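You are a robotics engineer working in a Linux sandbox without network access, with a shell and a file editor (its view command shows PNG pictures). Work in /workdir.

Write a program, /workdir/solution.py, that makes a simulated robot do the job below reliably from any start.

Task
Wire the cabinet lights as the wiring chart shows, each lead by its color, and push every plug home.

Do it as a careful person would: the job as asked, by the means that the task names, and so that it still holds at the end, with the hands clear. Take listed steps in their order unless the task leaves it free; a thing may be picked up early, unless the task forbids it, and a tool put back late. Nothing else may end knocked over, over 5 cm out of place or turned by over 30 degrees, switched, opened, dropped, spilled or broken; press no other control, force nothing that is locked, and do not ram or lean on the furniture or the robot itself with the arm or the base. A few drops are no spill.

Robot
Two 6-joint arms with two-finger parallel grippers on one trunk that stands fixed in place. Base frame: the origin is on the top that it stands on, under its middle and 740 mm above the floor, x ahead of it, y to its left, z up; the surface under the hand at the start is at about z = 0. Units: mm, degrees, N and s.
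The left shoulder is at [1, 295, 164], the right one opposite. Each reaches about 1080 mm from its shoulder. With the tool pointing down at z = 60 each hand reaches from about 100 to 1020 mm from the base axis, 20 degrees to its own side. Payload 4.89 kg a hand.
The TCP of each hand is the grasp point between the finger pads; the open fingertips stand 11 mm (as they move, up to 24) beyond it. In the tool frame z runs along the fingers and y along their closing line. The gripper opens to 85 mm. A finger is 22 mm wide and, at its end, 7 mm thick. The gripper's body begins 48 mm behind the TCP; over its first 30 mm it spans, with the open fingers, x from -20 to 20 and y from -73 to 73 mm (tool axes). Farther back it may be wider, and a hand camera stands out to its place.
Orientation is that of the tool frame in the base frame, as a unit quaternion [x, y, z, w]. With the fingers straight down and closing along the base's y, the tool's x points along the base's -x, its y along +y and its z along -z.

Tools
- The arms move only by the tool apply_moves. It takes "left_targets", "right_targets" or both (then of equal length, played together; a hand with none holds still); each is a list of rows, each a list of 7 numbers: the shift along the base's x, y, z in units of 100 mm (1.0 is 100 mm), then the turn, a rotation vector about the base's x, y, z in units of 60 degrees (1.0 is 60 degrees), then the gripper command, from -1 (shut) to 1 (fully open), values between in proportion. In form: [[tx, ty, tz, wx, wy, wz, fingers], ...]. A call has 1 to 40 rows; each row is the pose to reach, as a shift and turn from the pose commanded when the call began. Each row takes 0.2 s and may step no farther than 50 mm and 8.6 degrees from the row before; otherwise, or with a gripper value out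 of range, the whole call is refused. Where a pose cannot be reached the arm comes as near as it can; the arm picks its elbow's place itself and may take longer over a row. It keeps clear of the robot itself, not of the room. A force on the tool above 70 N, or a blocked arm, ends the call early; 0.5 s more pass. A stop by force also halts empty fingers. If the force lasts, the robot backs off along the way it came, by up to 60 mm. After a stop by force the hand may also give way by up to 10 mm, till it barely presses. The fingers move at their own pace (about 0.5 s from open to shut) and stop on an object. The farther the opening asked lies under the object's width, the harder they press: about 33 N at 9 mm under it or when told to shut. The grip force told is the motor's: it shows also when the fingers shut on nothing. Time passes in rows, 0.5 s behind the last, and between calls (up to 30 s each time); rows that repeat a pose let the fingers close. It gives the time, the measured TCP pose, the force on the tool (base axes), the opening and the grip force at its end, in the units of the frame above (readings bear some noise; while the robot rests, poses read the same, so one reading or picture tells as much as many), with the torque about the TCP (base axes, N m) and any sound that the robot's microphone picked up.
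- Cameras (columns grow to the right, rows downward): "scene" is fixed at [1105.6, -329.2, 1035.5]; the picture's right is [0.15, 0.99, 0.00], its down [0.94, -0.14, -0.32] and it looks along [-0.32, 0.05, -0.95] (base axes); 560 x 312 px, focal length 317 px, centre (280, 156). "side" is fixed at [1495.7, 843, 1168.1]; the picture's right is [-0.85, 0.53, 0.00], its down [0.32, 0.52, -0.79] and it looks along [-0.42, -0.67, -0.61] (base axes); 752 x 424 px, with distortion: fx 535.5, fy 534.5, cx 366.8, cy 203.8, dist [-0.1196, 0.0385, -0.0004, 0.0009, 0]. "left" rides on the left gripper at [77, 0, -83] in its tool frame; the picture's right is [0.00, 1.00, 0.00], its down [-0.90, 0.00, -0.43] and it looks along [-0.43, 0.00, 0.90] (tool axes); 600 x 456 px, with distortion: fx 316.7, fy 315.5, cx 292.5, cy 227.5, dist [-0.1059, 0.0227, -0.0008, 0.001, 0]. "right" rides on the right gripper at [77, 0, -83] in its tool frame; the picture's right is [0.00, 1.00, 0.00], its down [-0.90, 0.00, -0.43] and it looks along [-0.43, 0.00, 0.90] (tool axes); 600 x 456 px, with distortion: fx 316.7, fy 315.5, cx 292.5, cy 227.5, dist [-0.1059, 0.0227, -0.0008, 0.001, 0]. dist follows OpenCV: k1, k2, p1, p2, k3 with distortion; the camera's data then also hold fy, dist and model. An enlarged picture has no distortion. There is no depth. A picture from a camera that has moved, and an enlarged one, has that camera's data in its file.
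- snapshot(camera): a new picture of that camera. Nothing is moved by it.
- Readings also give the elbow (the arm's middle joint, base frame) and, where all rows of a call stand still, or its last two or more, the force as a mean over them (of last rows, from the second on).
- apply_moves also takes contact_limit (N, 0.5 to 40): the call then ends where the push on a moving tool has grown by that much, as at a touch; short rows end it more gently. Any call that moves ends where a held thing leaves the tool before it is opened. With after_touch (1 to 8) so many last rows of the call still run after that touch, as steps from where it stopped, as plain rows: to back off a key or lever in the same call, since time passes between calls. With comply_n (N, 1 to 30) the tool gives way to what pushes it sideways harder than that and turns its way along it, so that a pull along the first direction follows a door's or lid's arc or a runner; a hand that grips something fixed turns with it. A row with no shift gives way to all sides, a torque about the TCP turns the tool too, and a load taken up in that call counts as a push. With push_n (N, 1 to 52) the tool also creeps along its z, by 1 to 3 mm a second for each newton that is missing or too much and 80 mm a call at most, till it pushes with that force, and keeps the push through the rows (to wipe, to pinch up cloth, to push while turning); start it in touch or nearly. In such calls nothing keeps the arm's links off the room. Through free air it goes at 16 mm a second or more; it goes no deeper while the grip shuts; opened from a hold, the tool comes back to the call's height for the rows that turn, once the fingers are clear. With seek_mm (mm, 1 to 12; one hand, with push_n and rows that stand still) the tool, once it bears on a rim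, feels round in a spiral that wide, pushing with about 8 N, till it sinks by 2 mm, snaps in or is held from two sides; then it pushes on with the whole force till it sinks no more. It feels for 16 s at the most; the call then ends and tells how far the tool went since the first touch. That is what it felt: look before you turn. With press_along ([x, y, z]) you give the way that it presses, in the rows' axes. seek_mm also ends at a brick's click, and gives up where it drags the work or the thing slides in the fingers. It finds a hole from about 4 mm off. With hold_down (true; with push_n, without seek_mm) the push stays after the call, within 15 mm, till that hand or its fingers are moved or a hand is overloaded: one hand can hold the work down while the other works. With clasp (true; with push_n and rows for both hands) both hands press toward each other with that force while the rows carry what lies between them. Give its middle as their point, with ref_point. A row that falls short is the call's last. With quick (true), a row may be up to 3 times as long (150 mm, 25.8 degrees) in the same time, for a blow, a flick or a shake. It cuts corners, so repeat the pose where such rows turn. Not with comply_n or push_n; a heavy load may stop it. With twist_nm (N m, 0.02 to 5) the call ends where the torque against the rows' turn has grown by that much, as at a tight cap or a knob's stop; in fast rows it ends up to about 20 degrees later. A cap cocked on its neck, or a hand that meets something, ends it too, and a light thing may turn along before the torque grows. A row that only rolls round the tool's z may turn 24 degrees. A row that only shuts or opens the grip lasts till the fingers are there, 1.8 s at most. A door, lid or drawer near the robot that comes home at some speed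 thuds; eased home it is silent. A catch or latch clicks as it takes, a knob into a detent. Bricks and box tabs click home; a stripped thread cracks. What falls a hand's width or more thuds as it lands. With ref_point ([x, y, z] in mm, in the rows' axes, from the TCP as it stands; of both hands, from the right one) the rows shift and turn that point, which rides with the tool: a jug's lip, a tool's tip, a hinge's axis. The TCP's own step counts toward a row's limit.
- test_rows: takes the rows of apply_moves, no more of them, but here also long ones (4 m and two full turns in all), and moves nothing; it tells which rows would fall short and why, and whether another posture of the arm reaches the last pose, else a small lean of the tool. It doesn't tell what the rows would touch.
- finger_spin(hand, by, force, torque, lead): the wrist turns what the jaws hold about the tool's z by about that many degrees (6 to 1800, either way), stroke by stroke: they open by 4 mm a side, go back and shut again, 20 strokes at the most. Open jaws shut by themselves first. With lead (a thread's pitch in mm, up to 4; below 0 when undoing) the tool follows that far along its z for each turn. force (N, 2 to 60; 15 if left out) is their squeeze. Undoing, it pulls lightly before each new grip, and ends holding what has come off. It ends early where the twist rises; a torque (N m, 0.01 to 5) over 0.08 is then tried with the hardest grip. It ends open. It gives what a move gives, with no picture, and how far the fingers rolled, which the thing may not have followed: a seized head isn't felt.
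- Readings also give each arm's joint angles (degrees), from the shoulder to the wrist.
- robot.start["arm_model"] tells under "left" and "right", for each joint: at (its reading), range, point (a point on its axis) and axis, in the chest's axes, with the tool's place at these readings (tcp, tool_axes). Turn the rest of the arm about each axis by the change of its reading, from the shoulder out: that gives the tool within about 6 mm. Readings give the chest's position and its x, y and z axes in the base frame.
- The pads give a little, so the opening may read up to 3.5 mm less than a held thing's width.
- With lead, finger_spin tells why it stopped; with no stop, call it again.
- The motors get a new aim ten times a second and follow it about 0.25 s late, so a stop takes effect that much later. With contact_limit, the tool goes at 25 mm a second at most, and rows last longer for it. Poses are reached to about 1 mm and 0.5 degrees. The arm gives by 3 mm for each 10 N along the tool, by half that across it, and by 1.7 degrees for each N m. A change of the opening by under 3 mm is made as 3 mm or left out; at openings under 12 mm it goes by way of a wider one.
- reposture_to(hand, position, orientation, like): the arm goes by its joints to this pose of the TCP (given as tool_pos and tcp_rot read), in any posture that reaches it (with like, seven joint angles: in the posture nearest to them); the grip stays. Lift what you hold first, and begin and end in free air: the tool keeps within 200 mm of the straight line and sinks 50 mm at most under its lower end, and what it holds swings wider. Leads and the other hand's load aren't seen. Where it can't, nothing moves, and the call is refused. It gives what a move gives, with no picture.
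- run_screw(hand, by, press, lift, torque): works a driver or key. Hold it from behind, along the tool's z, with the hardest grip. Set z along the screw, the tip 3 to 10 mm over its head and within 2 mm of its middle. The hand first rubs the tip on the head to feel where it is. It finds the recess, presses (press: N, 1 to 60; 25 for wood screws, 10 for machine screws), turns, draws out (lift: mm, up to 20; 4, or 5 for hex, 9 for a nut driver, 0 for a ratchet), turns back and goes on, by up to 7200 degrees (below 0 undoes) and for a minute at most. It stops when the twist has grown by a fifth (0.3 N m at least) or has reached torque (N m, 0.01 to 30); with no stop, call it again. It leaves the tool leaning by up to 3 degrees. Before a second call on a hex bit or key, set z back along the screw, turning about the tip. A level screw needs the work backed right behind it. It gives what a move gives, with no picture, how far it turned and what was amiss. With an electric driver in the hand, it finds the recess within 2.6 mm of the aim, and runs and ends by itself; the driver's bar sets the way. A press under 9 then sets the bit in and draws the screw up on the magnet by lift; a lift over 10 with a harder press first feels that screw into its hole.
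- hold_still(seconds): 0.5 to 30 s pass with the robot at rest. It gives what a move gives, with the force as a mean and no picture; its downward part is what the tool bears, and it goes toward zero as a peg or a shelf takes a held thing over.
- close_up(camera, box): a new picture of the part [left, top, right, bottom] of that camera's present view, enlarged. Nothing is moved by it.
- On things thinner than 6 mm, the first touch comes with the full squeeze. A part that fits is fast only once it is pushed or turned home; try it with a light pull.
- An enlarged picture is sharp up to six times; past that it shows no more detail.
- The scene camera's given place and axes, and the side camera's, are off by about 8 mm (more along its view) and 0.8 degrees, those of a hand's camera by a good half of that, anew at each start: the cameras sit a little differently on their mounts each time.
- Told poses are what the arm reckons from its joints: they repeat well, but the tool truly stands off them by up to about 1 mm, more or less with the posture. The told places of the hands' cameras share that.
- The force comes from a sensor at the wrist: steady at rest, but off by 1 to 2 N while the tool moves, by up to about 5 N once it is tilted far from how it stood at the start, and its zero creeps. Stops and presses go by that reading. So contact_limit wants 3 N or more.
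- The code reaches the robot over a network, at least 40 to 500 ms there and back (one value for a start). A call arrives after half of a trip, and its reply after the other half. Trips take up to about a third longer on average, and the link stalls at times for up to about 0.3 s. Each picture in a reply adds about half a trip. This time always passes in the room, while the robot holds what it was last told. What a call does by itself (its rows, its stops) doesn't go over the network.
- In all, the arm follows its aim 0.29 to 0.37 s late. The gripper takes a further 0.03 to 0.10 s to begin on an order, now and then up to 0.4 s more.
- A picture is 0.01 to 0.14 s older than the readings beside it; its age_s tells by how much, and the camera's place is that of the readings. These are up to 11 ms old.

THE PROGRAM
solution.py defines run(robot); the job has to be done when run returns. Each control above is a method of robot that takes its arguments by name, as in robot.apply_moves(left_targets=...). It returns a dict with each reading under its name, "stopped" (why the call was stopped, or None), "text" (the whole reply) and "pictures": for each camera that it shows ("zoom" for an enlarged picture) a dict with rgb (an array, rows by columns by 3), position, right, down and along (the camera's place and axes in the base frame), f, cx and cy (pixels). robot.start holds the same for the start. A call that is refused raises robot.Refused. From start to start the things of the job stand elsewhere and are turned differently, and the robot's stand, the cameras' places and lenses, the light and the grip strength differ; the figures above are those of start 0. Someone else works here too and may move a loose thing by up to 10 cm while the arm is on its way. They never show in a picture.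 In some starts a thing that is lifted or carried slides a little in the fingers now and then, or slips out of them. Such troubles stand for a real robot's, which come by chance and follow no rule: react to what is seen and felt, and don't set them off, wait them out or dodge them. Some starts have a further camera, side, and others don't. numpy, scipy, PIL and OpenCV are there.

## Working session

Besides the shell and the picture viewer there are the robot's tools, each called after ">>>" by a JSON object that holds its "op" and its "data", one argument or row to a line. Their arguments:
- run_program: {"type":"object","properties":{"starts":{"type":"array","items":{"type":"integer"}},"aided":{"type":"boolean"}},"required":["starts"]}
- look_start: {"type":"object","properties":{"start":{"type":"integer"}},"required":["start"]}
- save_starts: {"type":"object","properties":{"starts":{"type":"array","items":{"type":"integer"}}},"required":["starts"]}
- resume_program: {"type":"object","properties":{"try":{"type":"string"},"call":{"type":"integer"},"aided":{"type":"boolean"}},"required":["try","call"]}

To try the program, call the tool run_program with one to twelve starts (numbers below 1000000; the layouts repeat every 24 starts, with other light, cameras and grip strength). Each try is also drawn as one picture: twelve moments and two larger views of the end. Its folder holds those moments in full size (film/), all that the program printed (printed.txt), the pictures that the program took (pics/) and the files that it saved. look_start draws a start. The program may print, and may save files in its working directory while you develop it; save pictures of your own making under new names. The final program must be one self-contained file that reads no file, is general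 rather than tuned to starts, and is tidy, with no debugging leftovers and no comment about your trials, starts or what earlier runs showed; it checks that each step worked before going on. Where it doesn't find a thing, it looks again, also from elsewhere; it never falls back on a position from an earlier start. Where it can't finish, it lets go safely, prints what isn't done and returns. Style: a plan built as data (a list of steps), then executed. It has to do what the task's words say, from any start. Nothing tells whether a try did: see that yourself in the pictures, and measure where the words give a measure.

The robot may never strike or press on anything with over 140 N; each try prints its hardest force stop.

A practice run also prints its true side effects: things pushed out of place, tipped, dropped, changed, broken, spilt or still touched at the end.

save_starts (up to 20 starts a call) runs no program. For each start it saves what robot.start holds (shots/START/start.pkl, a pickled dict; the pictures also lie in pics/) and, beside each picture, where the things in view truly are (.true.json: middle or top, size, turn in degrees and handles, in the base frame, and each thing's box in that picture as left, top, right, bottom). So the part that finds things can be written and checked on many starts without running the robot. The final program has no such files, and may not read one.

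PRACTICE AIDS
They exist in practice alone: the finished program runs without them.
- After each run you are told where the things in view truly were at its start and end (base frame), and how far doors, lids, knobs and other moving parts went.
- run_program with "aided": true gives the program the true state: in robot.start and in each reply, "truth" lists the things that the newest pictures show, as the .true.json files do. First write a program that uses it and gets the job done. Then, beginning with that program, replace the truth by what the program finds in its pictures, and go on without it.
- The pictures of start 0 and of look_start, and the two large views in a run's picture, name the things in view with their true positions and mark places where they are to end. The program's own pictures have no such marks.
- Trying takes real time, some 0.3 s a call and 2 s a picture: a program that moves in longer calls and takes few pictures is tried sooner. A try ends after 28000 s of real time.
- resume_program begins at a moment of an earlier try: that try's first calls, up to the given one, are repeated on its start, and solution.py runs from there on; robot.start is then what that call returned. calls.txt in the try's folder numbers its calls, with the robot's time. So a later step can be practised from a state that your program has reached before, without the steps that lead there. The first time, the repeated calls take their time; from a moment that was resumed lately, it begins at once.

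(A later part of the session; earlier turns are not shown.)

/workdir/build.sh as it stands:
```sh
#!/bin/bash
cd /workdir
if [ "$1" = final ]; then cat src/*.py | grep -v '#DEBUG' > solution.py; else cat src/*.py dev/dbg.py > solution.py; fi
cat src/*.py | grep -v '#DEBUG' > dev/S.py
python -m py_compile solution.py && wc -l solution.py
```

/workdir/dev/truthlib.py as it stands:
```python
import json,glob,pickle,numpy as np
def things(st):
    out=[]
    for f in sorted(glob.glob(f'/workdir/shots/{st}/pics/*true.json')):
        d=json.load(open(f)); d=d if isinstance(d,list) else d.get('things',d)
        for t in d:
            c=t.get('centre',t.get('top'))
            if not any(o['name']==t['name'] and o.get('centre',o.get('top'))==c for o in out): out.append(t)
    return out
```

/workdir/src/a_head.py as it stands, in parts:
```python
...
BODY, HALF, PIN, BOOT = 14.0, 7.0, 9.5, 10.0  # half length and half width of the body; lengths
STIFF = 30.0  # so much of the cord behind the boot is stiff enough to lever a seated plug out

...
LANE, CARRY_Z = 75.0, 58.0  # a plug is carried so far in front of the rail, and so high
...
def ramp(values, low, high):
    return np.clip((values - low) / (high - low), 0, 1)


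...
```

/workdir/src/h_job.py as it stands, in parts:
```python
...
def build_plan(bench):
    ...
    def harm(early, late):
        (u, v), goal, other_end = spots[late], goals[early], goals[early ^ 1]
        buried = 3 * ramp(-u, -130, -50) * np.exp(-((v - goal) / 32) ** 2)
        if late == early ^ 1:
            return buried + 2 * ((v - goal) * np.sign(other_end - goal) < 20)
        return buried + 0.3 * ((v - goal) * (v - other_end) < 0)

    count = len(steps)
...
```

>>> {"op": "run_program", "data": {
  "starts": [46,35],
  "aided": true
}}

```text
start 46: the program ran to its end; ended at 397 s after 216 calls; force stops 0; side effects: none; picture: runs/013_start46/film.png
truly, at the start (base frame, mm): red light lead middle [807.0, -640.0, 3.0]; red plug middle [690.0, -663.0, 7.0], turned 79.0 degrees; red plug middle [709.0, -569.0, 7.0], turned 77.0 degrees; yellow light lead middle [838.0, -537.0, 3.0]; yellow plug middle [720.0, -509.0, 7.0], turned 53.0 degrees; yellow plug middle [780.0, -433.0, 7.0], turned 52.0 degrees; blue light lead middle [785.0, -210.0, 3.0]; blue plug middle [692.0, -286.0, 7.0], turned 105.0 degrees; blue plug middle [667.0, -193.0, 7.0], turned 105.0 degrees; green light lead middle [720.0, -62.0, 3.0]; green plug middle [604.0, -90.0, 7.0], turned 80.0 degrees; green plug middle [620.0, 4.0, 7.0], turned 80.0 degrees; contents label middle [610.0, 145.0, 75.0], turned 90.0 degrees; label feeder middle [584.0, 145.0, 38.0], turned 90.0 degrees; wiring chart middle [419.0, -426.0, 133.0], turned 96.0 degrees; shelf pin tub middle [705.0, 85.0, 17.0], turned 90.0 degrees
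truly, at the end (base frame, mm): red light lead middle [762.0, -632.0, 18.0]; red plug middle [654.0, -680.0, 36.0], turned 90.0 degrees; red plug middle [654.0, -582.0, 36.0], turned 90.0 degrees; yellow light lead middle [741.0, -415.0, 16.0]; yellow plug middle [654.0, -544.0, 36.0], turned 90.0 degrees; yellow plug middle [655.0, -285.0, 35.0], turned 90.0 degrees; blue light lead middle [761.0, -443.0, 18.0]; blue plug middle [654.0, -506.0, 36.0], turned 90.0 degrees; blue plug middle [655.0, -380.0, 37.0], turned 90.0 degrees; green light lead middle [738.0, -330.0, 24.0]; green plug middle [654.0, -468.0, 36.0], turned 91.0 degrees; green plug middle [654.0, -190.0, 36.0], turned 90.0 degrees; wiring chart middle [419.0, -426.0, 133.0], turned 96.0 degrees; shelf pin tub middle [705.0, 85.0, 17.0], turned 90.0 degrees; bumper box middle [780.0, 85.0, 10.0], turned 88.0 degrees; hinge box middle [855.0, 85.0, 20.0], turned 88.0 degrees
Plan: red lead into SUPPLY; red lead into IN; yellow lead into 1; blue lead into 2; yellow lead into RANGE; blue lead into SINK; green lead into 3; green lead into PANTRY
blue lead into SINK: the fingers met something on the way down
blue lead into SINK: the plug has to be gripped anew, in a better place
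All plugs are home.
time 396.7 calls 216

start 35: the program ran to its end; ended at 373 s after 193 calls; force stops 0; side effects: none; picture: runs/013_start35/film.png
truly, at the start (base frame, mm): red light lead middle [777.0, -581.0, 3.0]; red plug middle [668.0, -633.0, 7.0], turned 92.0 degrees; red plug middle [665.0, -537.0, 7.0], turned 92.0 degrees; yellow light lead middle [838.0, -413.0, 3.0]; yellow plug middle [751.0, -495.0, 7.0], turned 110.0 degrees; yellow plug middle [718.0, -405.0, 7.0], turned 110.0 degrees; blue light lead middle [820.0, -206.0, 3.0]; blue plug middle [733.0, -288.0, 7.0], turned 109.0 degrees; blue plug middle [701.0, -198.0, 7.0], turned 109.0 degrees; green light lead middle [878.0, -129.0, 4.0]; green plug middle [773.0, -186.0, 7.0], turned 94.0 degrees; green plug middle [765.0, -90.0, 7.0], turned 95.0 degrees; carton leaflet middle [432.0, 493.0, 133.0], turned 92.0 degrees; wiring chart middle [431.0, -460.0, 133.0], turned 87.0 degrees; parts carton front top flap middle [636.0, 410.0, 2.0], turned to 0.0 degrees (shut 90.0, open 0.0); parts carton left top flap middle [640.0, 375.0, 9.0], turned to 0.0 degrees (shut 90.0, open 0.0)
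truly, at the end (base frame, mm): red light lead middle [762.0, -632.0, 18.0]; red plug middle [654.0, -680.0, 36.0], turned 90.0 degrees; red plug middle [654.0, -582.0, 36.0], turned 90.0 degrees; yellow light lead middle [742.0, -416.0, 17.0]; yellow plug middle [654.0, -544.0, 36.0], turned 90.0 degrees; yellow plug middle [654.0, -285.0, 36.0], turned 90.0 degrees; blue light lead middle [760.0, -434.0, 17.0]; blue plug middle [654.0, -506.0, 36.0], turned 90.0 degrees; blue plug middle [654.0, -380.0, 36.0], turned 90.0 degrees; green light lead middle [738.0, -330.0, 23.0]; green plug middle [654.0, -468.0, 36.0], turned 90.0 degrees; green plug middle [654.0, -190.0, 36.0], turned 90.0 degrees; wiring chart middle [431.0, -460.0, 133.0], turned 87.0 degrees; shelf pin tub middle [705.0, 85.0, 17.0], turned 90.0 degrees; bumper box middle [780.0, 85.0, 10.0], turned 88.0 degrees; hinge box middle [855.0, 85.0, 20.0], turned 88.0 degrees
truly, parts that move: parts carton front top flap turns from 90 (shut) to 0 (open) degrees: 0 at the start, 0 to 0 on the way, 0 at the end; parts carton left top flap turns from 90 (shut) to 0 (open) degrees: 0 at the start, 0 to 0 on the way, 0 at the end
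Plan: red lead into SUPPLY; red lead into IN; yellow lead into 1; blue lead into 2; yellow lead into RANGE; blue lead into SINK; green lead into 3; green lead into PANTRY
All plugs are home.
time 372.5 calls 193
```

```bash
cd /workdir && for s in 46 35; do echo $s; grep -E "inspect|pressed|pop" runs/013_start$s/log.txt | tr '\n' ';' | sed 's/inspect/i/g; s/pressed/p/g'; echo; done; sed -n '/push_again blue lead into SINK/,$p' runs/013_start46/log.txt | grep -v "picture call" | cut -c1-200 | head -24; grep -A12 -m1 "wire blue lead into SINK" runs/013_start46/log.txt | cut -c1-200
```

```text
46
p 6 -0.84 {'snap'};p 6 -0.47 {'snap'};p 6 -0.88 {'snap'};p 6 -0.76 {'snap'};p 6 -0.84 {'snap'};p 6 -0.3 {'snap'};p 6 -0.57 {'snap'};p 6 -1.19 {'snap'};i 0 -0.49 -0.9 0.94;i 1 -0.25 -0.29 0.91;i 2 -0.19 0.14 0.94;i 3 -0.64 -0.02 0.96;i 4 -0.63 -0.06 0.98;i 5 -0.36 -0.82 0.95;i 6 0.85 0.33 0.93;i 7 -0.53 0.37 0.98;p 6 -0.63 set();p 9 -0.58 set();p 6 -0.42 set();p 9 -0.37 set();p 6 -0.03 set();p 9 0.22 set();p 6 0.23 set();p 9 0.32 set();p 6 -0.97 set();p 9 -0.82 set();p 6 -0.85 set();p 9 -0.84 set();p 6 0.03 set();p 9 -0.11 set();p 6 -0.05 set();p 9 -0.35 set();i 0 -0.64 -0.77 0.94;i 1 -0.41 -0.17 0.91;i 2 -0.5 0.2 0.94;i 3 -0.89 0.3 0.96;i 4 -0.9 0.33 0.97;i 5 -0.43 -0.96 0.95;i 6 0.28 0.07 0.94;i 7 -0.59 -0.1 0.98;p 6 -0.37 set();p 9 -0.44 set();i 0 -0.59 -0.63 0.94;i 1 -0.4 -0.12 0.91;i 2 -0.3 0.16 0.94;i 3 -0.8 0.22 0.96;i 4 -0.81 0.24 0.98;i 5 -0.2 -1.18 0.95;i 6 0.28 -0.01 0.93;i 7 -0.4 -0.24 0.98;
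35
p 6 -0.96 {'snap'};p 6 -0.42 {'snap'};p 6 -0.97 {'snap'};p 6 -0.52 {'snap'};p 6 -1.46 {'snap'};p 6 -0.83 {'snap'};p 6 -1.14 {'snap'};p 6 -1.41 {'snap'};i 0 -0.39 -0.3 0.94;i 1 -0.22 -0.13 0.91;i 2 -0.42 0.26 0.93;i 3 -0.9 0.16 0.96;i 4 -0.77 0.18 0.97;i 5 -0.72 0.02 0.97;i 6 -0.39 -0.16 0.93;i 7 -0.71 -0.18 0.98;p 6 -0.08 set();p 9 -0.09 set();p 6 0.35 set();p 9 0.27 set();p 6 -0.3 set();p 9 -0.51 set();p 6 -0.94 set();p 9 -0.91 set();p 6 -0.98 set();p 9 -0.96 set();p 6 -0.96 set();p 9 -0.8 set();p 6 -0.93 set();p 9 -0.94 set();p 6 -0.72 set();p 9 -0.63 set();i 0 -0.57 -0.12 0.94;i 1 -0.28 -0.24 0.9;i 2 -0.33 0.19 0.93;i 3 -0.88 0.14 0.96;i 4 -0.82 -0.19 0.98;i 5 -0.98 -0.44 0.97;i 6 -0.43 -0.27 0.92;i 7 -0.96 -0.23 0.98;
===== push_again blue lead into SINK
  #177 t 345.5 r pos [ 658.3 -379.4   94.2] [ 0.3 -0.1 -0.1] err [ 0.1  0.5 -0.8] F [ 0.7 -0.3  0.1] open 22.8 j4 102.2   
  #178 t 347.8 r pos [ 657.8 -379.8   55.3] [-0.2 -0.   0. ] err [-0.4  0.1  0.3] F [0.6 0.1 0.7] open 22.8 j4 104.3 {'contact_limit': 5}  
  #179 t 348.9 r pos [ 657.8 -379.9   55.3] [-0.2 -0.  -0.1] err [-0.4 -0.   0.3] F [ 0.4 -0.3  1.2] open 14.0 j4 104.3   
  #180 t 349.9 r pos [ 657.4 -380.1   55.7] [-0.2 -1.   0.2] err [ 4.8 -0.2  0.7] F [20.   1.9  0.4] open 14.0 j4 105.2 {'contact_limit': 35}  
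pressed 6 -0.85 set()
  #181 t 350.8 r pos [ 657.3 -380.1   55.8] [-0.3 -1.4  0.3] err [ 7.7 -0.2  0.8] F [27.1  0.8  0.3] open 14.0 j4 105.5 {'contact_limit': 35}  
pressed 9 -0.84 set()
  #182 t 351.7 r pos [ 657.7 -380.1   55.3] [-0.3 -0.1  0.5] err [ 0.4 -0.2  0.3] F [3.4 2.3 0.6] open 14.0 j4 104.4   
  #183 t 352.8 r pos [ 657.4 -380.9   55.5] [-0.3 -0.1  0.5] err [ 0.1 -1.   0.5] F [0.6 0.4 0.4] open 22.8 j4 104.5   
  #184 t 354.1 r pos [ 657.4 -381.2  115.8] [-0.3  0.   0.6] err [ 0.  -0.3  0.8] F [ 0.6  0.  -0.1] open 22.8 j4 100.9   
===== push_again yellow lead into RANGE
  #185 t 355.6 r pos [ 659.1 -284.5   94.3] [-0.2 -0.2  0.2] err [-0.3  0.6 -0.7] F [ 0.4 -0.3  0.2] open 22.8 j4 99.7   
  #186 t 357.9 r pos [ 659.2 -286.    55.5] [ 0.2  0.2 -0.1] err [-0.2 -0.9  0.5] F [0.3 0.2 0.6] open 22.8 j4 101.5 {'contact_limit': 5}  
  #187 t 358.9 r pos [ 659.2 -285.2   55.8] [0.1 0.1 0. ] err [-0.2 -0.1  0.8] F [0.2 2.7 0.7] open 14.0 j4 101.5   
  #188 t 359.9 r pos [ 658.2 -285.3   56.2] [ 0.1 -1.1  0.1] err [ 5.6 -0.2  1.2] F [17.8  3.1  0.4] open 14.0 j4 102.7 {'contact_limit': 35}  
pressed 6 0.03 set()
  #189 t 360.8 r pos [ 657.8 -285.3   56.5] [-0.  -1.9  0.1] err [ 8.2 -0.2  1.5] F [27.3  4.1  0.2] open 14.0 j4 103.4 {'contact_limit': 35}  
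pressed 9 -0.11 set()
  #190 t 361.7 r pos [ 658.7 -285.3   55.9] [ 0.1 -0.2  0.1] err [ 0.8 -0.2  0.9] F [2.7 3.2 1.8] open 14.0 j4 101.8   
  #191 t 363.2 r pos [ 658.6 -285.3   55.8] [-0.  -0.2  0.1] err [ 0.7 -0.2  0.8] F [ 0.5 -0.3  0.5] open 21.7 j4 101.9   
  #192 t 364.5 r pos [ 658.7 -285.8  115.3] [-0.  -0.3  0.1] err [ 0.1 -0.5  0.3] F [ 0.2 -0.1 -0.1] open 21.7 j4 98.6   
===== push_again green lead into PANTRY
  #193 t 366.0 r pos [ 657.8 -189.6   94.9] [-0.   0.1 -0.3] err [-0.2  0.5 -0.1] F [ 0.4 -0.3  0.3] open 21.7 j4 94.5   
===== wire blue lead into SINK
  #79 t 161.1 r pos [ 724.9 -182.8  133.5] [14.4 -0.   0.1] err [-0.1 -0.  -0.5] F [ 0.1 -0.5  0.4] open 85.0 j4 79.3   
  picture call 80 snapshot
  plugs: b[ 60. 261.]/-52 m0.95 e[0.5 0.2 0. ]/-1 | g[-37. 435.]/-10 m0.96 e[-0.   0.4  0. ]/0
  #81 t 165.6 r pos [ 726.1 -297.9  134.1] [-52.2   0.1  -0.1] err [-0.  -0.8  0.1] F [0.3 0.2 0. ] open 85.0 j4 85.0   
  picture call 82 snapshot
  plugs: b[ 60. 261.]/-52 m0.95 e[0.7 0.3 0. ]/-1
Grasp(back=38, yaw=0.0, pitch=0, roll=0, opening=24, entry=0, tips=1.0) plug [ 59.78 261.21   7.  ] -52.46506391437826
  #83 t 169.5 r pos [ 723.4 -293.8   83. ] [-52.7   0.    0. ] err [-0.1  0.   0. ] F [ 0.2 -0.2  0.6] open 24.5 j4 88.8   
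  #84 t 172.7 r pos [ 723.3 -293.1   28.3] [-52.2   0.1  -0.1] err [-0.2  0.7  3.3] F [-0.3 -0.1  3.4] open 24.5 j4 91.1 {'contact_limit': 5}  STOP stopped in row 2 (right hand): the force on the tool
TROUBLE the fingers met something on the way down
  #85 t 174.3 r pos [ 724.  -293.9  115.1] [-52.2   0.    0. ] err [ 0.7 -0.8  0.1] F [ 0.4 -0.2  0.1] open 24.5 j4 86.7   
===== wire blue lead into SINK
```

```bash
cd /workdir && python - <<'EOF'
def sub(path, old, new):
    s=open(path).read()
    assert s.count(old)==1,(path,old,s.count(old))
    open(path,'w').write(s.replace(old,new))
sub('src/h_job.py','''        (u, v), goal, other_end = spots[late], goals[early], goals[early ^ 1]
        buried = 3 * ramp(-u, -130, -50) * np.exp(-((v - goal) / 32) ** 2)
        if late == early ^ 1:
            return buried + 2 * ((v - goal) * np.sign(other_end - goal) < 20)
        return buried + 0.3 * ((v - goal) * (v - other_end) < 0)
''','''        """What the earlier step does to the later one's plug, where it lies or where its mate drags it."""
        (u, v), goal, other_end = spots[late], goals[early], goals[early ^ 1]
        dragged = np.clip(v, goals[late ^ 1] - SLACK, goals[late ^ 1] + SLACK)
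        places = [(u, v)] if dragged == v else [(u, v), (LANE, dragged)]
        buried = max(3 * ramp(-out, -130, -50) * np.exp(-((along - goal) / 32) ** 2) for out, along in places)
        if late == early ^ 1:
            return buried + 2 * ((v - goal) * np.sign(other_end - goal) < 20)
        return buried + 0.3 * ((v - goal) * (v - other_end) < 0)
''')
sub('src/a_head.py',"STIFF = 30.0","SLACK = 250.0  # a plug that is carried farther than this from its mate drags it along\nSTIFF = 30.0")
EOF
./build.sh && cp solution.py keep/v014.py
```

```text
1228 solution.py
```

>>> {"op": "run_program", "data": {
  "starts": [36,37,38,40,41,42,43,44,45]
}}

```text
start 36: the program ran to its end; ended at 272 s after 122 calls; force stops 0; side effects: none; picture: runs/014_start36/film.png
truly, at the start (base frame, mm): red light lead middle [836.0, -777.0, 3.0]; red plug middle [718.0, -760.0, 7.0], turned 58.0 degrees; red plug middle [768.0, -678.0, 7.0], turned 58.0 degrees; yellow light lead middle [830.0, -545.0, 3.0]; yellow plug middle [711.0, -559.0, 7.0], turned 73.0 degrees; yellow plug middle [739.0, -467.0, 7.0], turned 73.0 degrees; blue light lead middle [939.0, -347.0, 3.0]; blue plug middle [823.0, -376.0, 7.0], turned 80.0 degrees; blue plug middle [839.0, -281.0, 7.0], turned 80.0 degrees; green light lead middle [911.0, -102.0, 3.0]; green plug middle [795.0, -133.0, 7.0], turned 81.0 degrees; green plug middle [810.0, -38.0, 7.0], turned 81.0 degrees; wiring chart middle [463.0, -512.0, 133.0], turned 89.0 degrees; contents label middle [660.0, 95.0, 75.0], turned 90.0 degrees; label feeder middle [634.0, 95.0, 38.0], turned 90.0 degrees
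truly, at the end (base frame, mm): red light lead middle [813.0, -679.0, 18.0]; red plug middle [705.0, -730.0, 36.0], turned 90.0 degrees; red plug middle [705.0, -632.0, 36.0], turned 90.0 degrees; yellow light lead middle [792.0, -464.0, 17.0]; yellow plug middle [705.0, -594.0, 36.0], turned 90.0 degrees; yellow plug middle [704.0, -335.0, 36.0], turned 90.0 degrees; blue light lead middle [811.0, -494.0, 18.0]; blue plug middle [705.0, -556.0, 36.0], turned 90.0 degrees; blue plug middle [704.0, -430.0, 36.0], turned 90.0 degrees; green light lead middle [788.0, -380.0, 23.0]; green plug middle [704.0, -518.0, 36.0], turned 90.0 degrees; green plug middle [704.0, -240.0, 36.0], turned 90.0 degrees; wiring chart middle [463.0, -512.0, 133.0], turned 89.0 degrees; shelf pin tub middle [755.0, 35.0, 17.0], turned 90.0 degrees; bumper box middle [830.0, 35.0, 10.0], turned 88.0 degrees; carton leaflet middle [476.0, 445.0, 133.0], turned 90.0 degrees
Plan: yellow lead into RANGE; yellow lead into 1; red lead into IN; red lead into SUPPLY; blue lead into 2; blue lead into SINK; green lead into 3; green lead into PANTRY
All plugs are home.
time 271.8 calls 122

start 37: the program ran to its end; ended at 285 s after 131 calls; force stops 0; side effects: none; picture: runs/014_start37/film.png
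truly, at the start (base frame, mm): red light lead middle [936.0, -522.0, 3.0]; red plug middle [821.0, -560.0, 7.0], turned 85.0 degrees; red plug middle [831.0, -464.0, 7.0], turned 85.0 degrees; yellow light lead middle [849.0, -433.0, 3.0]; yellow plug middle [750.0, -500.0, 7.0], turned 101.0 degrees; yellow plug middle [732.0, -406.0, 7.0], turned 101.0 degrees; blue light lead middle [876.0, -208.0, 3.0]; blue plug middle [787.0, -288.0, 7.0], turned 108.0 degrees; blue plug middle [757.0, -197.0, 7.0], turned 108.0 degrees; green light lead middle [857.0, -80.0, 3.0]; green plug middle [757.0, -145.0, 7.0], turned 99.0 degrees; green plug middle [741.0, -50.0, 7.0], turned 99.0 degrees; wiring chart middle [479.0, -458.0, 133.0], turned 93.0 degrees; contents label middle [660.0, 145.0, 75.0], turned 90.0 degrees; label feeder middle [634.0, 145.0, 38.0], turned 90.0 degrees; shelf pin tub middle [755.0, 85.0, 17.0], turned 90.0 degrees
truly, at the end (base frame, mm): red light lead middle [813.0, -632.0, 18.0]; red plug middle [705.0, -680.0, 36.0], turned 90.0 degrees; red plug middle [705.0, -582.0, 36.0], turned 90.0 degrees; yellow light lead middle [792.0, -415.0, 17.0]; yellow plug middle [704.0, -544.0, 36.0], turned 90.0 degrees; yellow plug middle [704.0, -285.0, 36.0], turned 90.0 degrees; blue light lead middle [811.0, -443.0, 18.0]; blue plug middle [704.0, -506.0, 36.0], turned 90.0 degrees; blue plug middle [705.0, -380.0, 37.0], turned 90.0 degrees; green light lead middle [788.0, -330.0, 24.0]; green plug middle [704.0, -468.0, 36.0], turned 90.0 degrees; green plug middle [704.0, -190.0, 36.0], turned 90.0 degrees; wiring chart middle [479.0, -458.0, 133.0], turned 93.0 degrees; shelf pin tub middle [755.0, 85.0, 17.0], turned 90.0 degrees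; bumper box middle [830.0, 85.0, 10.0], turned 88.0 degrees; hinge box middle [905.0, 85.0, 20.0], turned 88.0 degrees
Plan: red lead into SUPPLY; red lead into IN; yellow lead into 1; blue lead into 2; yellow lead into RANGE; blue lead into SINK; green lead into 3; green lead into PANTRY
blue lead into SINK: the plug has to be gripped anew, in a better place
All plugs are home.
time 284.7 calls 131

start 38: the program ran to its end; ended at 284 s after 123 calls; force stops 0; side effects: none; picture: runs/014_start38/film.png
truly, at the start (base frame, mm): red light lead middle [860.0, -610.0, 3.0]; red plug middle [741.0, -623.0, 7.0], turned 73.0 degrees; red plug middle [769.0, -531.0, 7.0], turned 73.0 degrees; yellow light lead middle [843.0, -410.0, 3.0]; yellow plug middle [743.0, -467.0, 7.0], turned 101.0 degrees; yellow plug middle [725.0, -373.0, 7.0], turned 101.0 degrees; blue light lead middle [957.0, -338.0, 2.0]; blue plug middle [838.0, -354.0, 7.0], turned 74.0 degrees; blue plug middle [865.0, -261.0, 7.0], turned 74.0 degrees; green light lead middle [858.0, -182.0, 3.0]; green plug middle [740.0, -166.0, 7.0], turned 59.0 degrees; green plug middle [789.0, -84.0, 7.0], turned 59.0 degrees; wiring chart middle [450.0, -516.0, 133.0], turned 93.0 degrees; contents label middle [660.0, 145.0, 75.0], turned 90.0 degrees; label feeder middle [634.0, 145.0, 38.0], turned 90.0 degrees; shelf pin tub middle [755.0, 85.0, 17.0], turned 90.0 degrees
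truly, at the end (base frame, mm): red light lead middle [813.0, -632.0, 18.0]; red plug middle [705.0, -680.0, 36.0], turned 90.0 degrees; red plug middle [705.0, -582.0, 36.0], turned 90.0 degrees; yellow light lead middle [793.0, -417.0, 20.0]; yellow plug middle [704.0, -544.0, 36.0], turned 90.0 degrees; yellow plug middle [704.0, -285.0, 36.0], turned 90.0 degrees; blue light lead middle [811.0, -444.0, 16.0]; blue plug middle [704.0, -506.0, 36.0], turned 90.0 degrees; blue plug middle [704.0, -380.0, 36.0], turned 90.0 degrees; green light lead middle [788.0, -330.0, 23.0]; green plug middle [704.0, -468.0, 36.0], turned 90.0 degrees; green plug middle [704.0, -190.0, 36.0], turned 90.0 degrees; shelf pin tub middle [755.0, 85.0, 17.0], turned 90.0 degrees; bumper box middle [830.0, 85.0, 10.0], turned 88.0 degrees; hinge box middle [905.0, 85.0, 20.0], turned 88.0 degrees; wiring chart middle [450.0, -516.0, 133.0], turned 93.0 degrees
Plan: red lead into SUPPLY; red lead into IN; yellow lead into RANGE; yellow lead into 1; blue lead into 2; blue lead into SINK; green lead into 3; green lead into PANTRY
All plugs are home.
time 283.2 calls 123

start 40: the program ran to its end; ended at 317 s after 122 calls; force stops 0; side effects: none; picture: runs/014_start40/film.png
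truly, at the start (base frame, mm): red light lead middle [894.0, -611.0, 3.0]; red plug middle [781.0, -653.0, 7.0], turned 87.0 degrees; red plug middle [787.0, -557.0, 7.0], turned 87.0 degrees; yellow light lead middle [941.0, -413.0, 3.0]; yellow plug middle [851.0, -492.0, 7.0], turned 108.0 degrees; yellow plug middle [821.0, -401.0, 7.0], turned 108.0 degrees; blue light lead middle [901.0, -276.0, 3.0]; blue plug middle [781.0, -273.0, 7.0], turned 65.0 degrees; blue plug middle [822.0, -186.0, 7.0], turned 65.0 degrees; green light lead middle [793.0, 69.0, 3.0]; green plug middle [719.0, -12.0, 7.0], turned 123.0 degrees; green plug middle [666.0, 68.0, 7.0], turned 123.0 degrees; wiring chart middle [507.0, -423.0, 133.0], turned 100.0 degrees; contents label middle [710.0, 195.0, 75.0], turned 90.0 degrees; label feeder middle [684.0, 195.0, 38.0], turned 90.0 degrees; shelf pin tub middle [805.0, 135.0, 17.0], turned 90.0 degrees
truly, at the end (base frame, mm): red light lead middle [863.0, -579.0, 18.0]; red plug middle [755.0, -630.0, 36.0], turned 90.0 degrees; red plug middle [754.0, -532.0, 36.0], turned 90.0 degrees; yellow light lead middle [843.0, -365.0, 21.0]; yellow plug middle [755.0, -494.0, 36.0], turned 90.0 degrees; yellow plug middle [754.0, -235.0, 36.0], turned 90.0 degrees; blue light lead middle [861.0, -390.0, 18.0]; blue plug middle [755.0, -456.0, 36.0], turned 90.0 degrees; blue plug middle [754.0, -330.0, 36.0], turned 90.0 degrees; green light lead middle [838.0, -283.0, 25.0]; green plug middle [754.0, -418.0, 36.0], turned 90.0 degrees; green plug middle [754.0, -140.0, 36.0], turned 90.0 degrees; wiring chart middle [507.0, -423.0, 133.0], turned 100.0 degrees; shelf pin tub middle [805.0, 135.0, 17.0], turned 90.0 degrees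; bumper box middle [883.0, 138.0, 10.0], turned 90.0 degrees; hinge box middle [955.0, 135.0, 20.0], turned 88.0 degrees
Plan: yellow lead into 1; red lead into IN; red lead into SUPPLY; blue lead into 2; blue lead into SINK; yellow lead into RANGE; green lead into 3; green lead into PANTRY
All plugs are home.
time 316.2 calls 122

start 41: the program ran to its end; ended at 318 s after 122 calls; force stops 0; side effects: none; picture: runs/014_start41/film.png
truly, at the start (base frame, mm): red light lead middle [973.0, -428.0, 3.0]; red plug middle [879.0, -498.0, 7.0], turned 98.0 degrees; red plug middle [853.0, -405.0, 7.0], turned 103.0 degrees; yellow light lead middle [972.0, -424.0, 6.0]; yellow plug middle [835.0, -448.0, 7.0], turned 82.0 degrees; yellow plug middle [898.0, -353.0, 11.0], turned 84.0 degrees; blue light lead middle [900.0, -297.0, 3.0]; blue plug middle [782.0, -277.0, 7.0], turned 57.0 degrees; blue plug middle [835.0, -197.0, 7.0], turned 57.0 degrees; green light lead middle [857.0, 35.0, 3.0]; green plug middle [752.0, -24.0, 7.0], turned 96.0 degrees; green plug middle [743.0, 72.0, 7.0], turned 96.0 degrees; wiring chart middle [490.0, -461.0, 133.0], turned 76.0 degrees; contents label middle [710.0, 195.0, 75.0], turned 90.0 degrees; label feeder middle [684.0, 195.0, 38.0], turned 90.0 degrees; shelf pin tub middle [805.0, 135.0, 17.0], turned 90.0 degrees
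truly, at the end (base frame, mm): red light lead middle [849.0, -543.0, 18.0]; red plug middle [754.0, -630.0, 36.0], turned 90.0 degrees; red plug middle [755.0, -532.0, 35.0], turned 90.0 degrees; yellow light lead middle [839.0, -377.0, 25.0]; yellow plug middle [755.0, -494.0, 36.0], turned 90.0 degrees; yellow plug middle [754.0, -235.0, 36.0], turned 90.0 degrees; blue light lead middle [861.0, -392.0, 17.0]; blue plug middle [755.0, -456.0, 36.0], turned 90.0 degrees; blue plug middle [754.0, -330.0, 36.0], turned 90.0 degrees; green light lead middle [839.0, -280.0, 26.0]; green plug middle [754.0, -418.0, 36.0], turned 90.0 degrees; green plug middle [754.0, -140.0, 36.0], turned 90.0 degrees; shelf pin tub middle [805.0, 135.0, 17.0], turned 90.0 degrees; bumper box middle [880.0, 135.0, 10.0], turned 88.0 degrees; hinge box middle [955.0, 135.0, 20.0], turned 88.0 degrees; wiring chart middle [490.0, -461.0, 133.0], turned 76.0 degrees
Plan: red lead into SUPPLY; red lead into IN; yellow lead into 1; blue lead into 2; blue lead into SINK; yellow lead into RANGE; green lead into 3; green lead into PANTRY
All plugs are home.
time 317.2 calls 122

start 42: the program ran to its end; ended at 262 s after 121 calls; force stops 0; side effects: none; picture: runs/014_start42/film.png
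truly, at the start (base frame, mm): red light lead middle [954.0, -641.0, 3.0]; red plug middle [835.0, -660.0, 7.0], turned 75.0 degrees; red plug middle [859.0, -567.0, 7.0], turned 75.0 degrees; yellow light lead middle [896.0, -499.0, 3.0]; yellow plug middle [784.0, -543.0, 7.0], turned 88.0 degrees; yellow plug middle [787.0, -447.0, 7.0], turned 88.0 degrees; blue light lead middle [969.0, -308.0, 3.0]; blue plug middle [861.0, -361.0, 7.0], turned 93.0 degrees; blue plug middle [857.0, -265.0, 7.0], turned 93.0 degrees; green light lead middle [961.0, -60.0, 3.0]; green plug middle [867.0, -135.0, 7.0], turned 105.0 degrees; green plug middle [843.0, -42.0, 7.0], turned 105.0 degrees; wiring chart middle [497.0, -460.0, 133.0], turned 77.0 degrees; contents label middle [710.0, 145.0, 75.0], turned 90.0 degrees; label feeder middle [684.0, 145.0, 38.0], turned 90.0 degrees; shelf pin tub middle [805.0, 85.0, 17.0], turned 90.0 degrees
truly, at the end (base frame, mm): red light lead middle [863.0, -632.0, 18.0]; red plug middle [755.0, -680.0, 36.0], turned 90.0 degrees; red plug middle [755.0, -582.0, 36.0], turned 90.0 degrees; yellow light lead middle [843.0, -414.0, 20.0]; yellow plug middle [754.0, -544.0, 36.0], turned 90.0 degrees; yellow plug middle [754.0, -285.0, 36.0], turned 90.0 degrees; blue light lead middle [861.0, -444.0, 17.0]; blue plug middle [754.0, -506.0, 36.0], turned 90.0 degrees; blue plug middle [754.0, -380.0, 36.0], turned 90.0 degrees; green light lead middle [839.0, -330.0, 22.0]; green plug middle [755.0, -468.0, 35.0], turned 90.0 degrees; green plug middle [754.0, -190.0, 36.0], turned 90.0 degrees; wiring chart middle [497.0, -460.0, 133.0], turned 77.0 degrees; shelf pin tub middle [805.0, 85.0, 17.0], turned 90.0 degrees;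 bumper box middle [880.0, 85.0, 10.0], turned 88.0 degrees; hinge box middle [955.0, 85.0, 20.0], turned 88.0 degrees
Plan: yellow lead into RANGE; yellow lead into 1; red lead into SUPPLY; red lead into IN; blue lead into 2; blue lead into SINK; green lead into 3; green lead into PANTRY
All plugs are home.
time 261.5 calls 121

start 43: the program ran to its end; ended at 277 s after 122 calls; force stops 0; side effects: none; picture: runs/014_start43/film.png
truly, at the start (base frame, mm): red light lead middle [961.0, -508.0, 3.0]; red plug middle [841.0, -513.0, 7.0], turned 69.0 degrees; red plug middle [876.0, -424.0, 7.0], turned 69.0 degrees; yellow light lead middle [891.0, -345.0, 3.0]; yellow plug middle [776.0, -378.0, 7.0], turned 82.0 degrees; yellow plug middle [788.0, -283.0, 7.0], turned 83.0 degrees; blue light lead middle [954.0, -159.0, 3.0]; blue plug middle [854.0, -226.0, 7.0], turned 100.0 degrees; blue plug middle [838.0, -131.0, 7.0], turned 100.0 degrees; green light lead middle [916.0, 73.0, 3.0]; green plug middle [830.0, -11.0, 7.0], turned 110.0 degrees; green plug middle [796.0, 79.0, 7.0], turned 110.0 degrees; wiring chart middle [491.0, -396.0, 133.0], turned 81.0 degrees; contents label middle [710.0, 245.0, 75.0], turned 90.0 degrees; label feeder middle [684.0, 245.0, 38.0], turned 90.0 degrees; shelf pin tub middle [805.0, 185.0, 17.0], turned 90.0 degrees
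truly, at the end (base frame, mm): red light lead middle [863.0, -532.0, 18.0]; red plug middle [755.0, -580.0, 36.0], turned 90.0 degrees; red plug middle [754.0, -482.0, 36.0], turned 90.0 degrees; yellow light lead middle [842.0, -314.0, 17.0]; yellow plug middle [754.0, -444.0, 36.0], turned 90.0 degrees; yellow plug middle [754.0, -185.0, 36.0], turned 90.0 degrees; blue light lead middle [861.0, -344.0, 17.0]; blue plug middle [754.0, -406.0, 36.0], turned 90.0 degrees; blue plug middle [754.0, -280.0, 36.0], turned 90.0 degrees; green light lead middle [838.0, -230.0, 23.0]; green plug middle [754.0, -368.0, 36.0], turned 90.0 degrees; green plug middle [754.0, -90.0, 36.0], turned 90.0 degrees; shelf pin tub middle [805.0, 185.0, 17.0], turned 90.0 degrees; bumper box middle [880.0, 185.0, 10.0], turned 88.0 degrees; hinge box middle [955.0, 185.0, 20.0], turned 88.0 degrees; wiring chart middle [491.0, -396.0, 133.0], turned 81.0 degrees
Plan: red lead into SUPPLY; red lead into IN; yellow lead into RANGE; yellow lead into 1; blue lead into 2; blue lead into SINK; green lead into 3; green lead into PANTRY
All plugs are home.
time 276.4 calls 122

start 44: the program ran to its end; ended at 282 s after 123 calls; force stops 0; side effects: none; picture: runs/014_start44/film.png
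truly, at the start (base frame, mm): red light lead middle [858.0, -657.0, 3.0]; red plug middle [742.0, -687.0, 7.0], turned 81.0 degrees; red plug middle [757.0, -592.0, 7.0], turned 81.0 degrees; yellow light lead middle [851.0, -518.0, 3.0]; yellow plug middle [734.0, -544.0, 7.0], turned 79.0 degrees; yellow plug middle [752.0, -450.0, 7.0], turned 79.0 degrees; blue light lead middle [916.0, -338.0, 1.0]; blue plug middle [803.0, -380.0, 7.0], turned 87.0 degrees; blue plug middle [809.0, -284.0, 7.0], turned 87.0 degrees; green light lead middle [927.0, -174.0, 0.0]; green plug middle [823.0, -232.0, 7.0], turned 95.0 degrees; green plug middle [814.0, -136.0, 7.0], turned 95.0 degrees; contents label middle [610.0, 95.0, 75.0], turned 90.0 degrees; label feeder middle [584.0, 95.0, 38.0], turned 90.0 degrees; shelf pin tub middle [705.0, 35.0, 17.0], turned 90.0 degrees; bumper box middle [780.0, 35.0, 10.0], turned 88.0 degrees
truly, at the end (base frame, mm): red light lead middle [763.0, -683.0, 17.0]; red plug middle [655.0, -730.0, 35.0], turned 90.0 degrees; red plug middle [654.0, -632.0, 35.0], turned 90.0 degrees; yellow light lead middle [743.0, -465.0, 20.0]; yellow plug middle [654.0, -594.0, 36.0], turned 90.0 degrees; yellow plug middle [654.0, -335.0, 36.0], turned 89.0 degrees; blue light lead middle [761.0, -494.0, 16.0]; blue plug middle [654.0, -556.0, 36.0], turned 90.0 degrees; blue plug middle [654.0, -430.0, 36.0], turned 90.0 degrees; green light lead middle [738.0, -380.0, 22.0]; green plug middle [655.0, -518.0, 35.0], turned 90.0 degrees; green plug middle [654.0, -240.0, 36.0], turned 90.0 degrees; shelf pin tub middle [705.0, 35.0, 17.0], turned 90.0 degrees; carton leaflet middle [438.0, 435.0, 133.0], turned 94.0 degrees; bumper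 box middle [780.0, 35.0, 10.0], turned 88.0 degrees; hinge box middle [855.0, 35.0, 20.0], turned 88.0 degrees
Plan: red lead into SUPPLY; red lead into IN; yellow lead into RANGE; yellow lead into 1; blue lead into 2; blue lead into SINK; green lead into 3; green lead into PANTRY
All plugs are home.
time 281.9 calls 123

start 45: the program ran to its end; ended at 311 s after 124 calls; force stops 0; side effects: none; picture: runs/014_start45/film.png
truly, at the start (base frame, mm): red light lead middle [864.0, -578.0, 3.0]; red plug middle [776.0, -660.0, 7.0], turned 109.0 degrees; red plug middle [745.0, -569.0, 7.0], turned 109.0 degrees; yellow light lead middle [924.0, -541.0, 4.0]; yellow plug middle [821.0, -603.0, 7.0], turned 99.0 degrees; yellow plug middle [810.0, -508.0, 7.0], turned 98.0 degrees; blue light lead middle [831.0, -273.0, 3.0]; blue plug middle [713.0, -292.0, 7.0], turned 75.0 degrees; blue plug middle [737.0, -199.0, 7.0], turned 75.0 degrees; green light lead middle [984.0, -103.0, -1.0]; green plug middle [881.0, -164.0, 7.0], turned 97.0 degrees; green plug middle [870.0, -68.0, 7.0], turned 97.0 degrees; wiring chart middle [447.0, -457.0, 133.0], turned 82.0 degrees; contents label middle [660.0, 145.0, 75.0], turned 90.0 degrees; label feeder middle [634.0, 145.0, 38.0], turned 90.0 degrees
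truly, at the end (base frame, mm): red light lead middle [813.0, -628.0, 18.0]; red plug middle [705.0, -680.0, 36.0], turned 90.0 degrees; red plug middle [704.0, -582.0, 36.0], turned 90.0 degrees; yellow light lead middle [793.0, -415.0, 21.0]; yellow plug middle [704.0, -544.0, 36.0], turned 90.0 degrees; yellow plug middle [704.0, -285.0, 36.0], turned 90.0 degrees; blue light lead middle [811.0, -440.0, 18.0]; blue plug middle [704.0, -506.0, 36.0], turned 90.0 degrees; blue plug middle [704.0, -380.0, 36.0], turned 90.0 degrees; green light lead middle [789.0, -329.0, 25.0]; green plug middle [704.0, -468.0, 36.0], turned 90.0 degrees; green plug middle [704.0, -190.0, 36.0], turned 90.0 degrees; wiring chart middle [447.0, -457.0, 133.0], turned 82.0 degrees; shelf pin tub middle [755.0, 85.0, 17.0], turned 90.0 degrees; bumper box middle [830.0, 85.0, 10.0], turned 88.0 degrees; hinge box middle [905.0, 85.0, 20.0], turned 88.0 degrees
Plan: red lead into IN; yellow lead into 1; red lead into SUPPLY; blue lead into 2; blue lead into SINK; yellow lead into RANGE; green lead into 3; green lead into PANTRY
All plugs are home.
time 310.3 calls 124
```

```bash
cd /workdir; python - <<'EOF'
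import sys; sys.path.insert(0,'/workdir/dev')
from truthlib import things
print([(t['name'],t.get('centre',t.get('top')),t.get('yaw')) for t in things(16) if 'box' in t['name'] or 'tub' in t['name']])
EOF
for d in runs/014*; do echo "== $d"; grep -E "^Grasp" $d/log.txt | grep -v "back=3, yaw=0.0, pitch=0, roll=0, opening=24, entry=0, tips=2.0" | cut -c1-130; grep -E "STOP|seek|TROUBLE|pop|thud" $d/log.txt | cut -c1-150; grep inspect $d/log.txt | awk '{printf "%s ", $3}'; echo; grep "held:" $d/log.txt | sed 's/.*shift//' | cut -c1-55 | tr '\n' ';' | sed 's/pitch//g; s/match//g; s/true//g; s/  */ /g'; echo; grep -c picture $d/log.txt; done
```

```text
[('shelf pin tub', [805.0, 135.0, 17.0], 90.0)]
== runs/014_start36
Grasp(back=6, yaw=0.0, pitch=8, roll=0, opening=24, entry=0, tips=2.0) plug [23.56 25.88  7.  ] 30.34150344846731
-0.71 -0.46 -0.42 -1.02 -1.1 -0.48 -0.2 -0.48 
 [0.39 0.22 0. ] 0.0 0.931/0.936 ; [-0.5 0.07 0. ] 0.0 0.944/0.951 ; [-0.4 0. -0. ] 0.0 0.974/0.984 ; [-0.09 -0.14 0. ] 0.0 0.971/0.985 ; [-0.79 -0.03 0. ] 0.0 0.972/0.976 ; [ 0. -0.09 0. ] 0.0 0.969/0.972 ; [-0.01 -0.02 -0. ] 0.0 0.977/0.979 ; [0.15 0.07 0. ] 0.0 0.980/0.986 ;
28
== runs/014_start37
Grasp(back=3, yaw=0.0, pitch=0, roll=0, opening=24, entry=0, tips=4.5) plug [136.67  56.04   7.  ] -36.03634642315138
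Grasp(back=3, yaw=0.0, pitch=0, roll=-10, opening=19, entry=0, tips=2.0) plug [ 84.95 256.97   7.  ] -55.32797156873973
TROUBLE the plug has to be gripped anew, in a better place
-0.82 -0.37 -0.59 -1.04 -0.85 -0.86 -0.49 -0.81 
 [0.59 0.38 0. ] 0.0 0.976/0.982 ; [-0.09 0.3 0. ] 0.0 0.976/0.981 ; [-0.5 0.46 0. ] 0.0 0.776/0.779 ; [-0.47 0.19 0. ] 0.0 0.922/0.927 ; [0.12 0.67 0. ] 0.0 0.928/0.934 ; [0.68 0.74 0. ] 0.0 0.967/0.973 ; [-0.01 0.27 0. ] 0.0 0.977/0.980 ; [0.63 0.69 0. ] 0.0 0.980/0.982 ;
29
== runs/014_start38
Grasp(back=3, yaw=0.0, pitch=0, roll=0, opening=24, entry=-20, tips=4.5) plug [124.17 134.63   7.  ] 0.9724336217550511
-0.13 0.12 0.05 -0.28 -0.52 -0.71 -0.4 -0.64 
 [ 0.02 -0.21 0. ] 0.0 0.955/0.959 ; [ 0.43 -0.23 0. ] 0.0 0.952/0.960 ; [-0.11 -0.1 0. ] 0.0 0.959/0.954 ; [-0.31 -0.35 0. ] 0.0 0.921/0.920 ; [ 0.84 -0.26 0. ] 0.0 0.959/0.952 ; [-0.02 -0.39 0. ] 0.0 0.957/0.951 ; [-0.72 -0.17 0. ] 0.0 0.961/0.955 ; [ 0.45 -0.25 -0. ] 0.0 0.952/0.952 ;
28
== runs/014_start40
-0.92 -0.4 -0.43 -1.0 -1.01 -0.88 -0.25 -0.66 
 [-0.38 0.49 0. ] 0.0 0.860/0.863 ; [0.69 0.68 0. ] 0.0 0.956/0.965 ; [-0.39 0.43 0. ] 0.0 0.945/0.966 ; [ 0.51 0.6 -0. ] 0.0 0.956/0.965 ; [0.36 0.53 0. ] 0.0 0.963/0.968 ; [0.69 0.27 0. ] 0.0 0.953/0.961 ; [0.06 1.02 0. ] 0.0 0.955/0.961 ; [ 1.02 0.57 -0. ] 0.0 0.961/0.966 ;
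28
== runs/014_start41
Grasp(back=3, yaw=0.0, pitch=0, roll=0, opening=24, entry=0, tips=4.5) plug [161.76  97.48   7.  ] -59.455343712188885
-0.53 0.14 -0.32 -0.85 -0.96 -0.48 0.08 -0.56 
 [-0.22 0.75 0. ] 0.0 0.963/0.973 ; [-0.87 0.65 -0. ] 0.0 0.950/0.963 ; [0.77 0.51 0. ] 0.0 0.966/0.973 ; [1.16 0.6 0. ] 0.0 0.981/0.983 ; [0.36 0.6 0. ] 0.0 0.976/0.985 ; [0.24 0.48 0. ] 0.0 0.932/0.933 ; [-0.34 0.65 0. ] 0.0 0.980/0.981 ; [0.28 0.45 0. ] 0.0 0.971/0.975 ;
28
== runs/014_start42
Grasp(back=3, yaw=0.0, pitch=0, roll=0, opening=24, entry=-20, tips=4.5) plug [119.89 163.49   7.  ] 2.5687276711810183
-0.84 -0.62 -0.66 -1.36 -1.03 -0.95 -0.34 -1.07 
 [-0.87 -0.63 0. ] 0.0 0.963/0.964 ; [ 0.54 -1. -0. ] 0.0 0.974/0.976 ; [-0.23 -0.87 -0. ] 0.0 0.962/0.973 ; [-1.77 -1.01 0. ] 0.0 0.963/0.966 ; [-1.09 -0.74 -0. ] 0.0 0.981/0.983 ; [-1.47 -0.81 0. ] 0.0 0.981/0.983 ; [-0.07 -1. 0. ] 0.0 0.966/0.980 ; [-1.5 -0.76 0. ] 0.0 0.976/0.978 ;
27
== runs/014_start43
Grasp(back=3, yaw=0.0, pitch=0, roll=0, opening=24, entry=20, tips=4.5) plug [112.57 199.4    7.  ] 9.668631298846327
-0.77 -0.41 -0.51 -1.31 -1.3 -1.0 -0.39 -1.18 
 [-1.54 0.42 -0. ] 0.0 0.951/0.951 ; [-0.85 0.55 0. ] 0.0 0.951/0.955 ; [0.7 0.67 0. ] 0.0 0.860/0.862 ; [-0.69 0.49 0. ] 0.0 0.952/0.944 ; [ 0.07 0.69 -0. ] 0.0 0.960/0.956 ; [ 0.6 0.36 -0. ] 0.0 0.959/0.961 ; [-1.95 0.51 0. ] 0.0 0.958/0.954 ; [-0.62 0.21 0. ] 0.0 0.948/0.946 ;
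27
== runs/014_start44
Grasp(back=3, yaw=0.0, pitch=0, roll=0, opening=24, entry=-20, tips=4.5) plug [131.51 141.47   7.  ] 11.340654421510465
-0.08 -0.06 -0.15 -0.59 -0.36 -0.67 -0.22 -0.82 
 [-0.15 0.36 0. ] 0.0 0.963/0.965 ; [1.02 0.28 0. ] 0.0 0.973/0.975 ; [-0.49 0.36 -0. ] 0.0 0.951/0.951 ; [-0.43 0.55 0. ] 0.0 0.958/0.959 ; [-0.09 0.29 0. ] 0.0 0.960/0.961 ; [1.04 0.44 0. ] 0.0 0.968/0.971 ; [0.02 0.29 0. ] 0.0 0.957/0.961 ; [ 1.17 0.49 -0. ] 0.0 0.970/0.973 ;
28
== runs/014_start45
Grasp(back=3, yaw=0.0, pitch=8, roll=0, opening=24, entry=0, tips=2.0) plug [86.97 54.8   7.  ] -21.424777460568006
-0.82 -0.37 -0.53 -1.11 -1.15 -1.17 -0.47 -1.02 
 [ 1.08 -0.61 0. ] 0.0 0.965/0.976 ; [-0.31 -1.06 0. ] 0.0 0.969/0.971 ; [ 0.09 -1.05 0. ] 0.0 0.954/0.963 ; [ 0.13 -1.09 0. ] 0.0 0.975/0.977 ; [-0.98 -1.37 0. ] 0.0 0.965/0.968 ; [ 0.05 -1.06 0. ] 0.0 0.974/0.974 ; [-0.03 -1.13 -0. ] 0.0 0.975/0.976 ; [-2.53 -1.1 0. ] 0.0 0.971/0.972 ;
29
```

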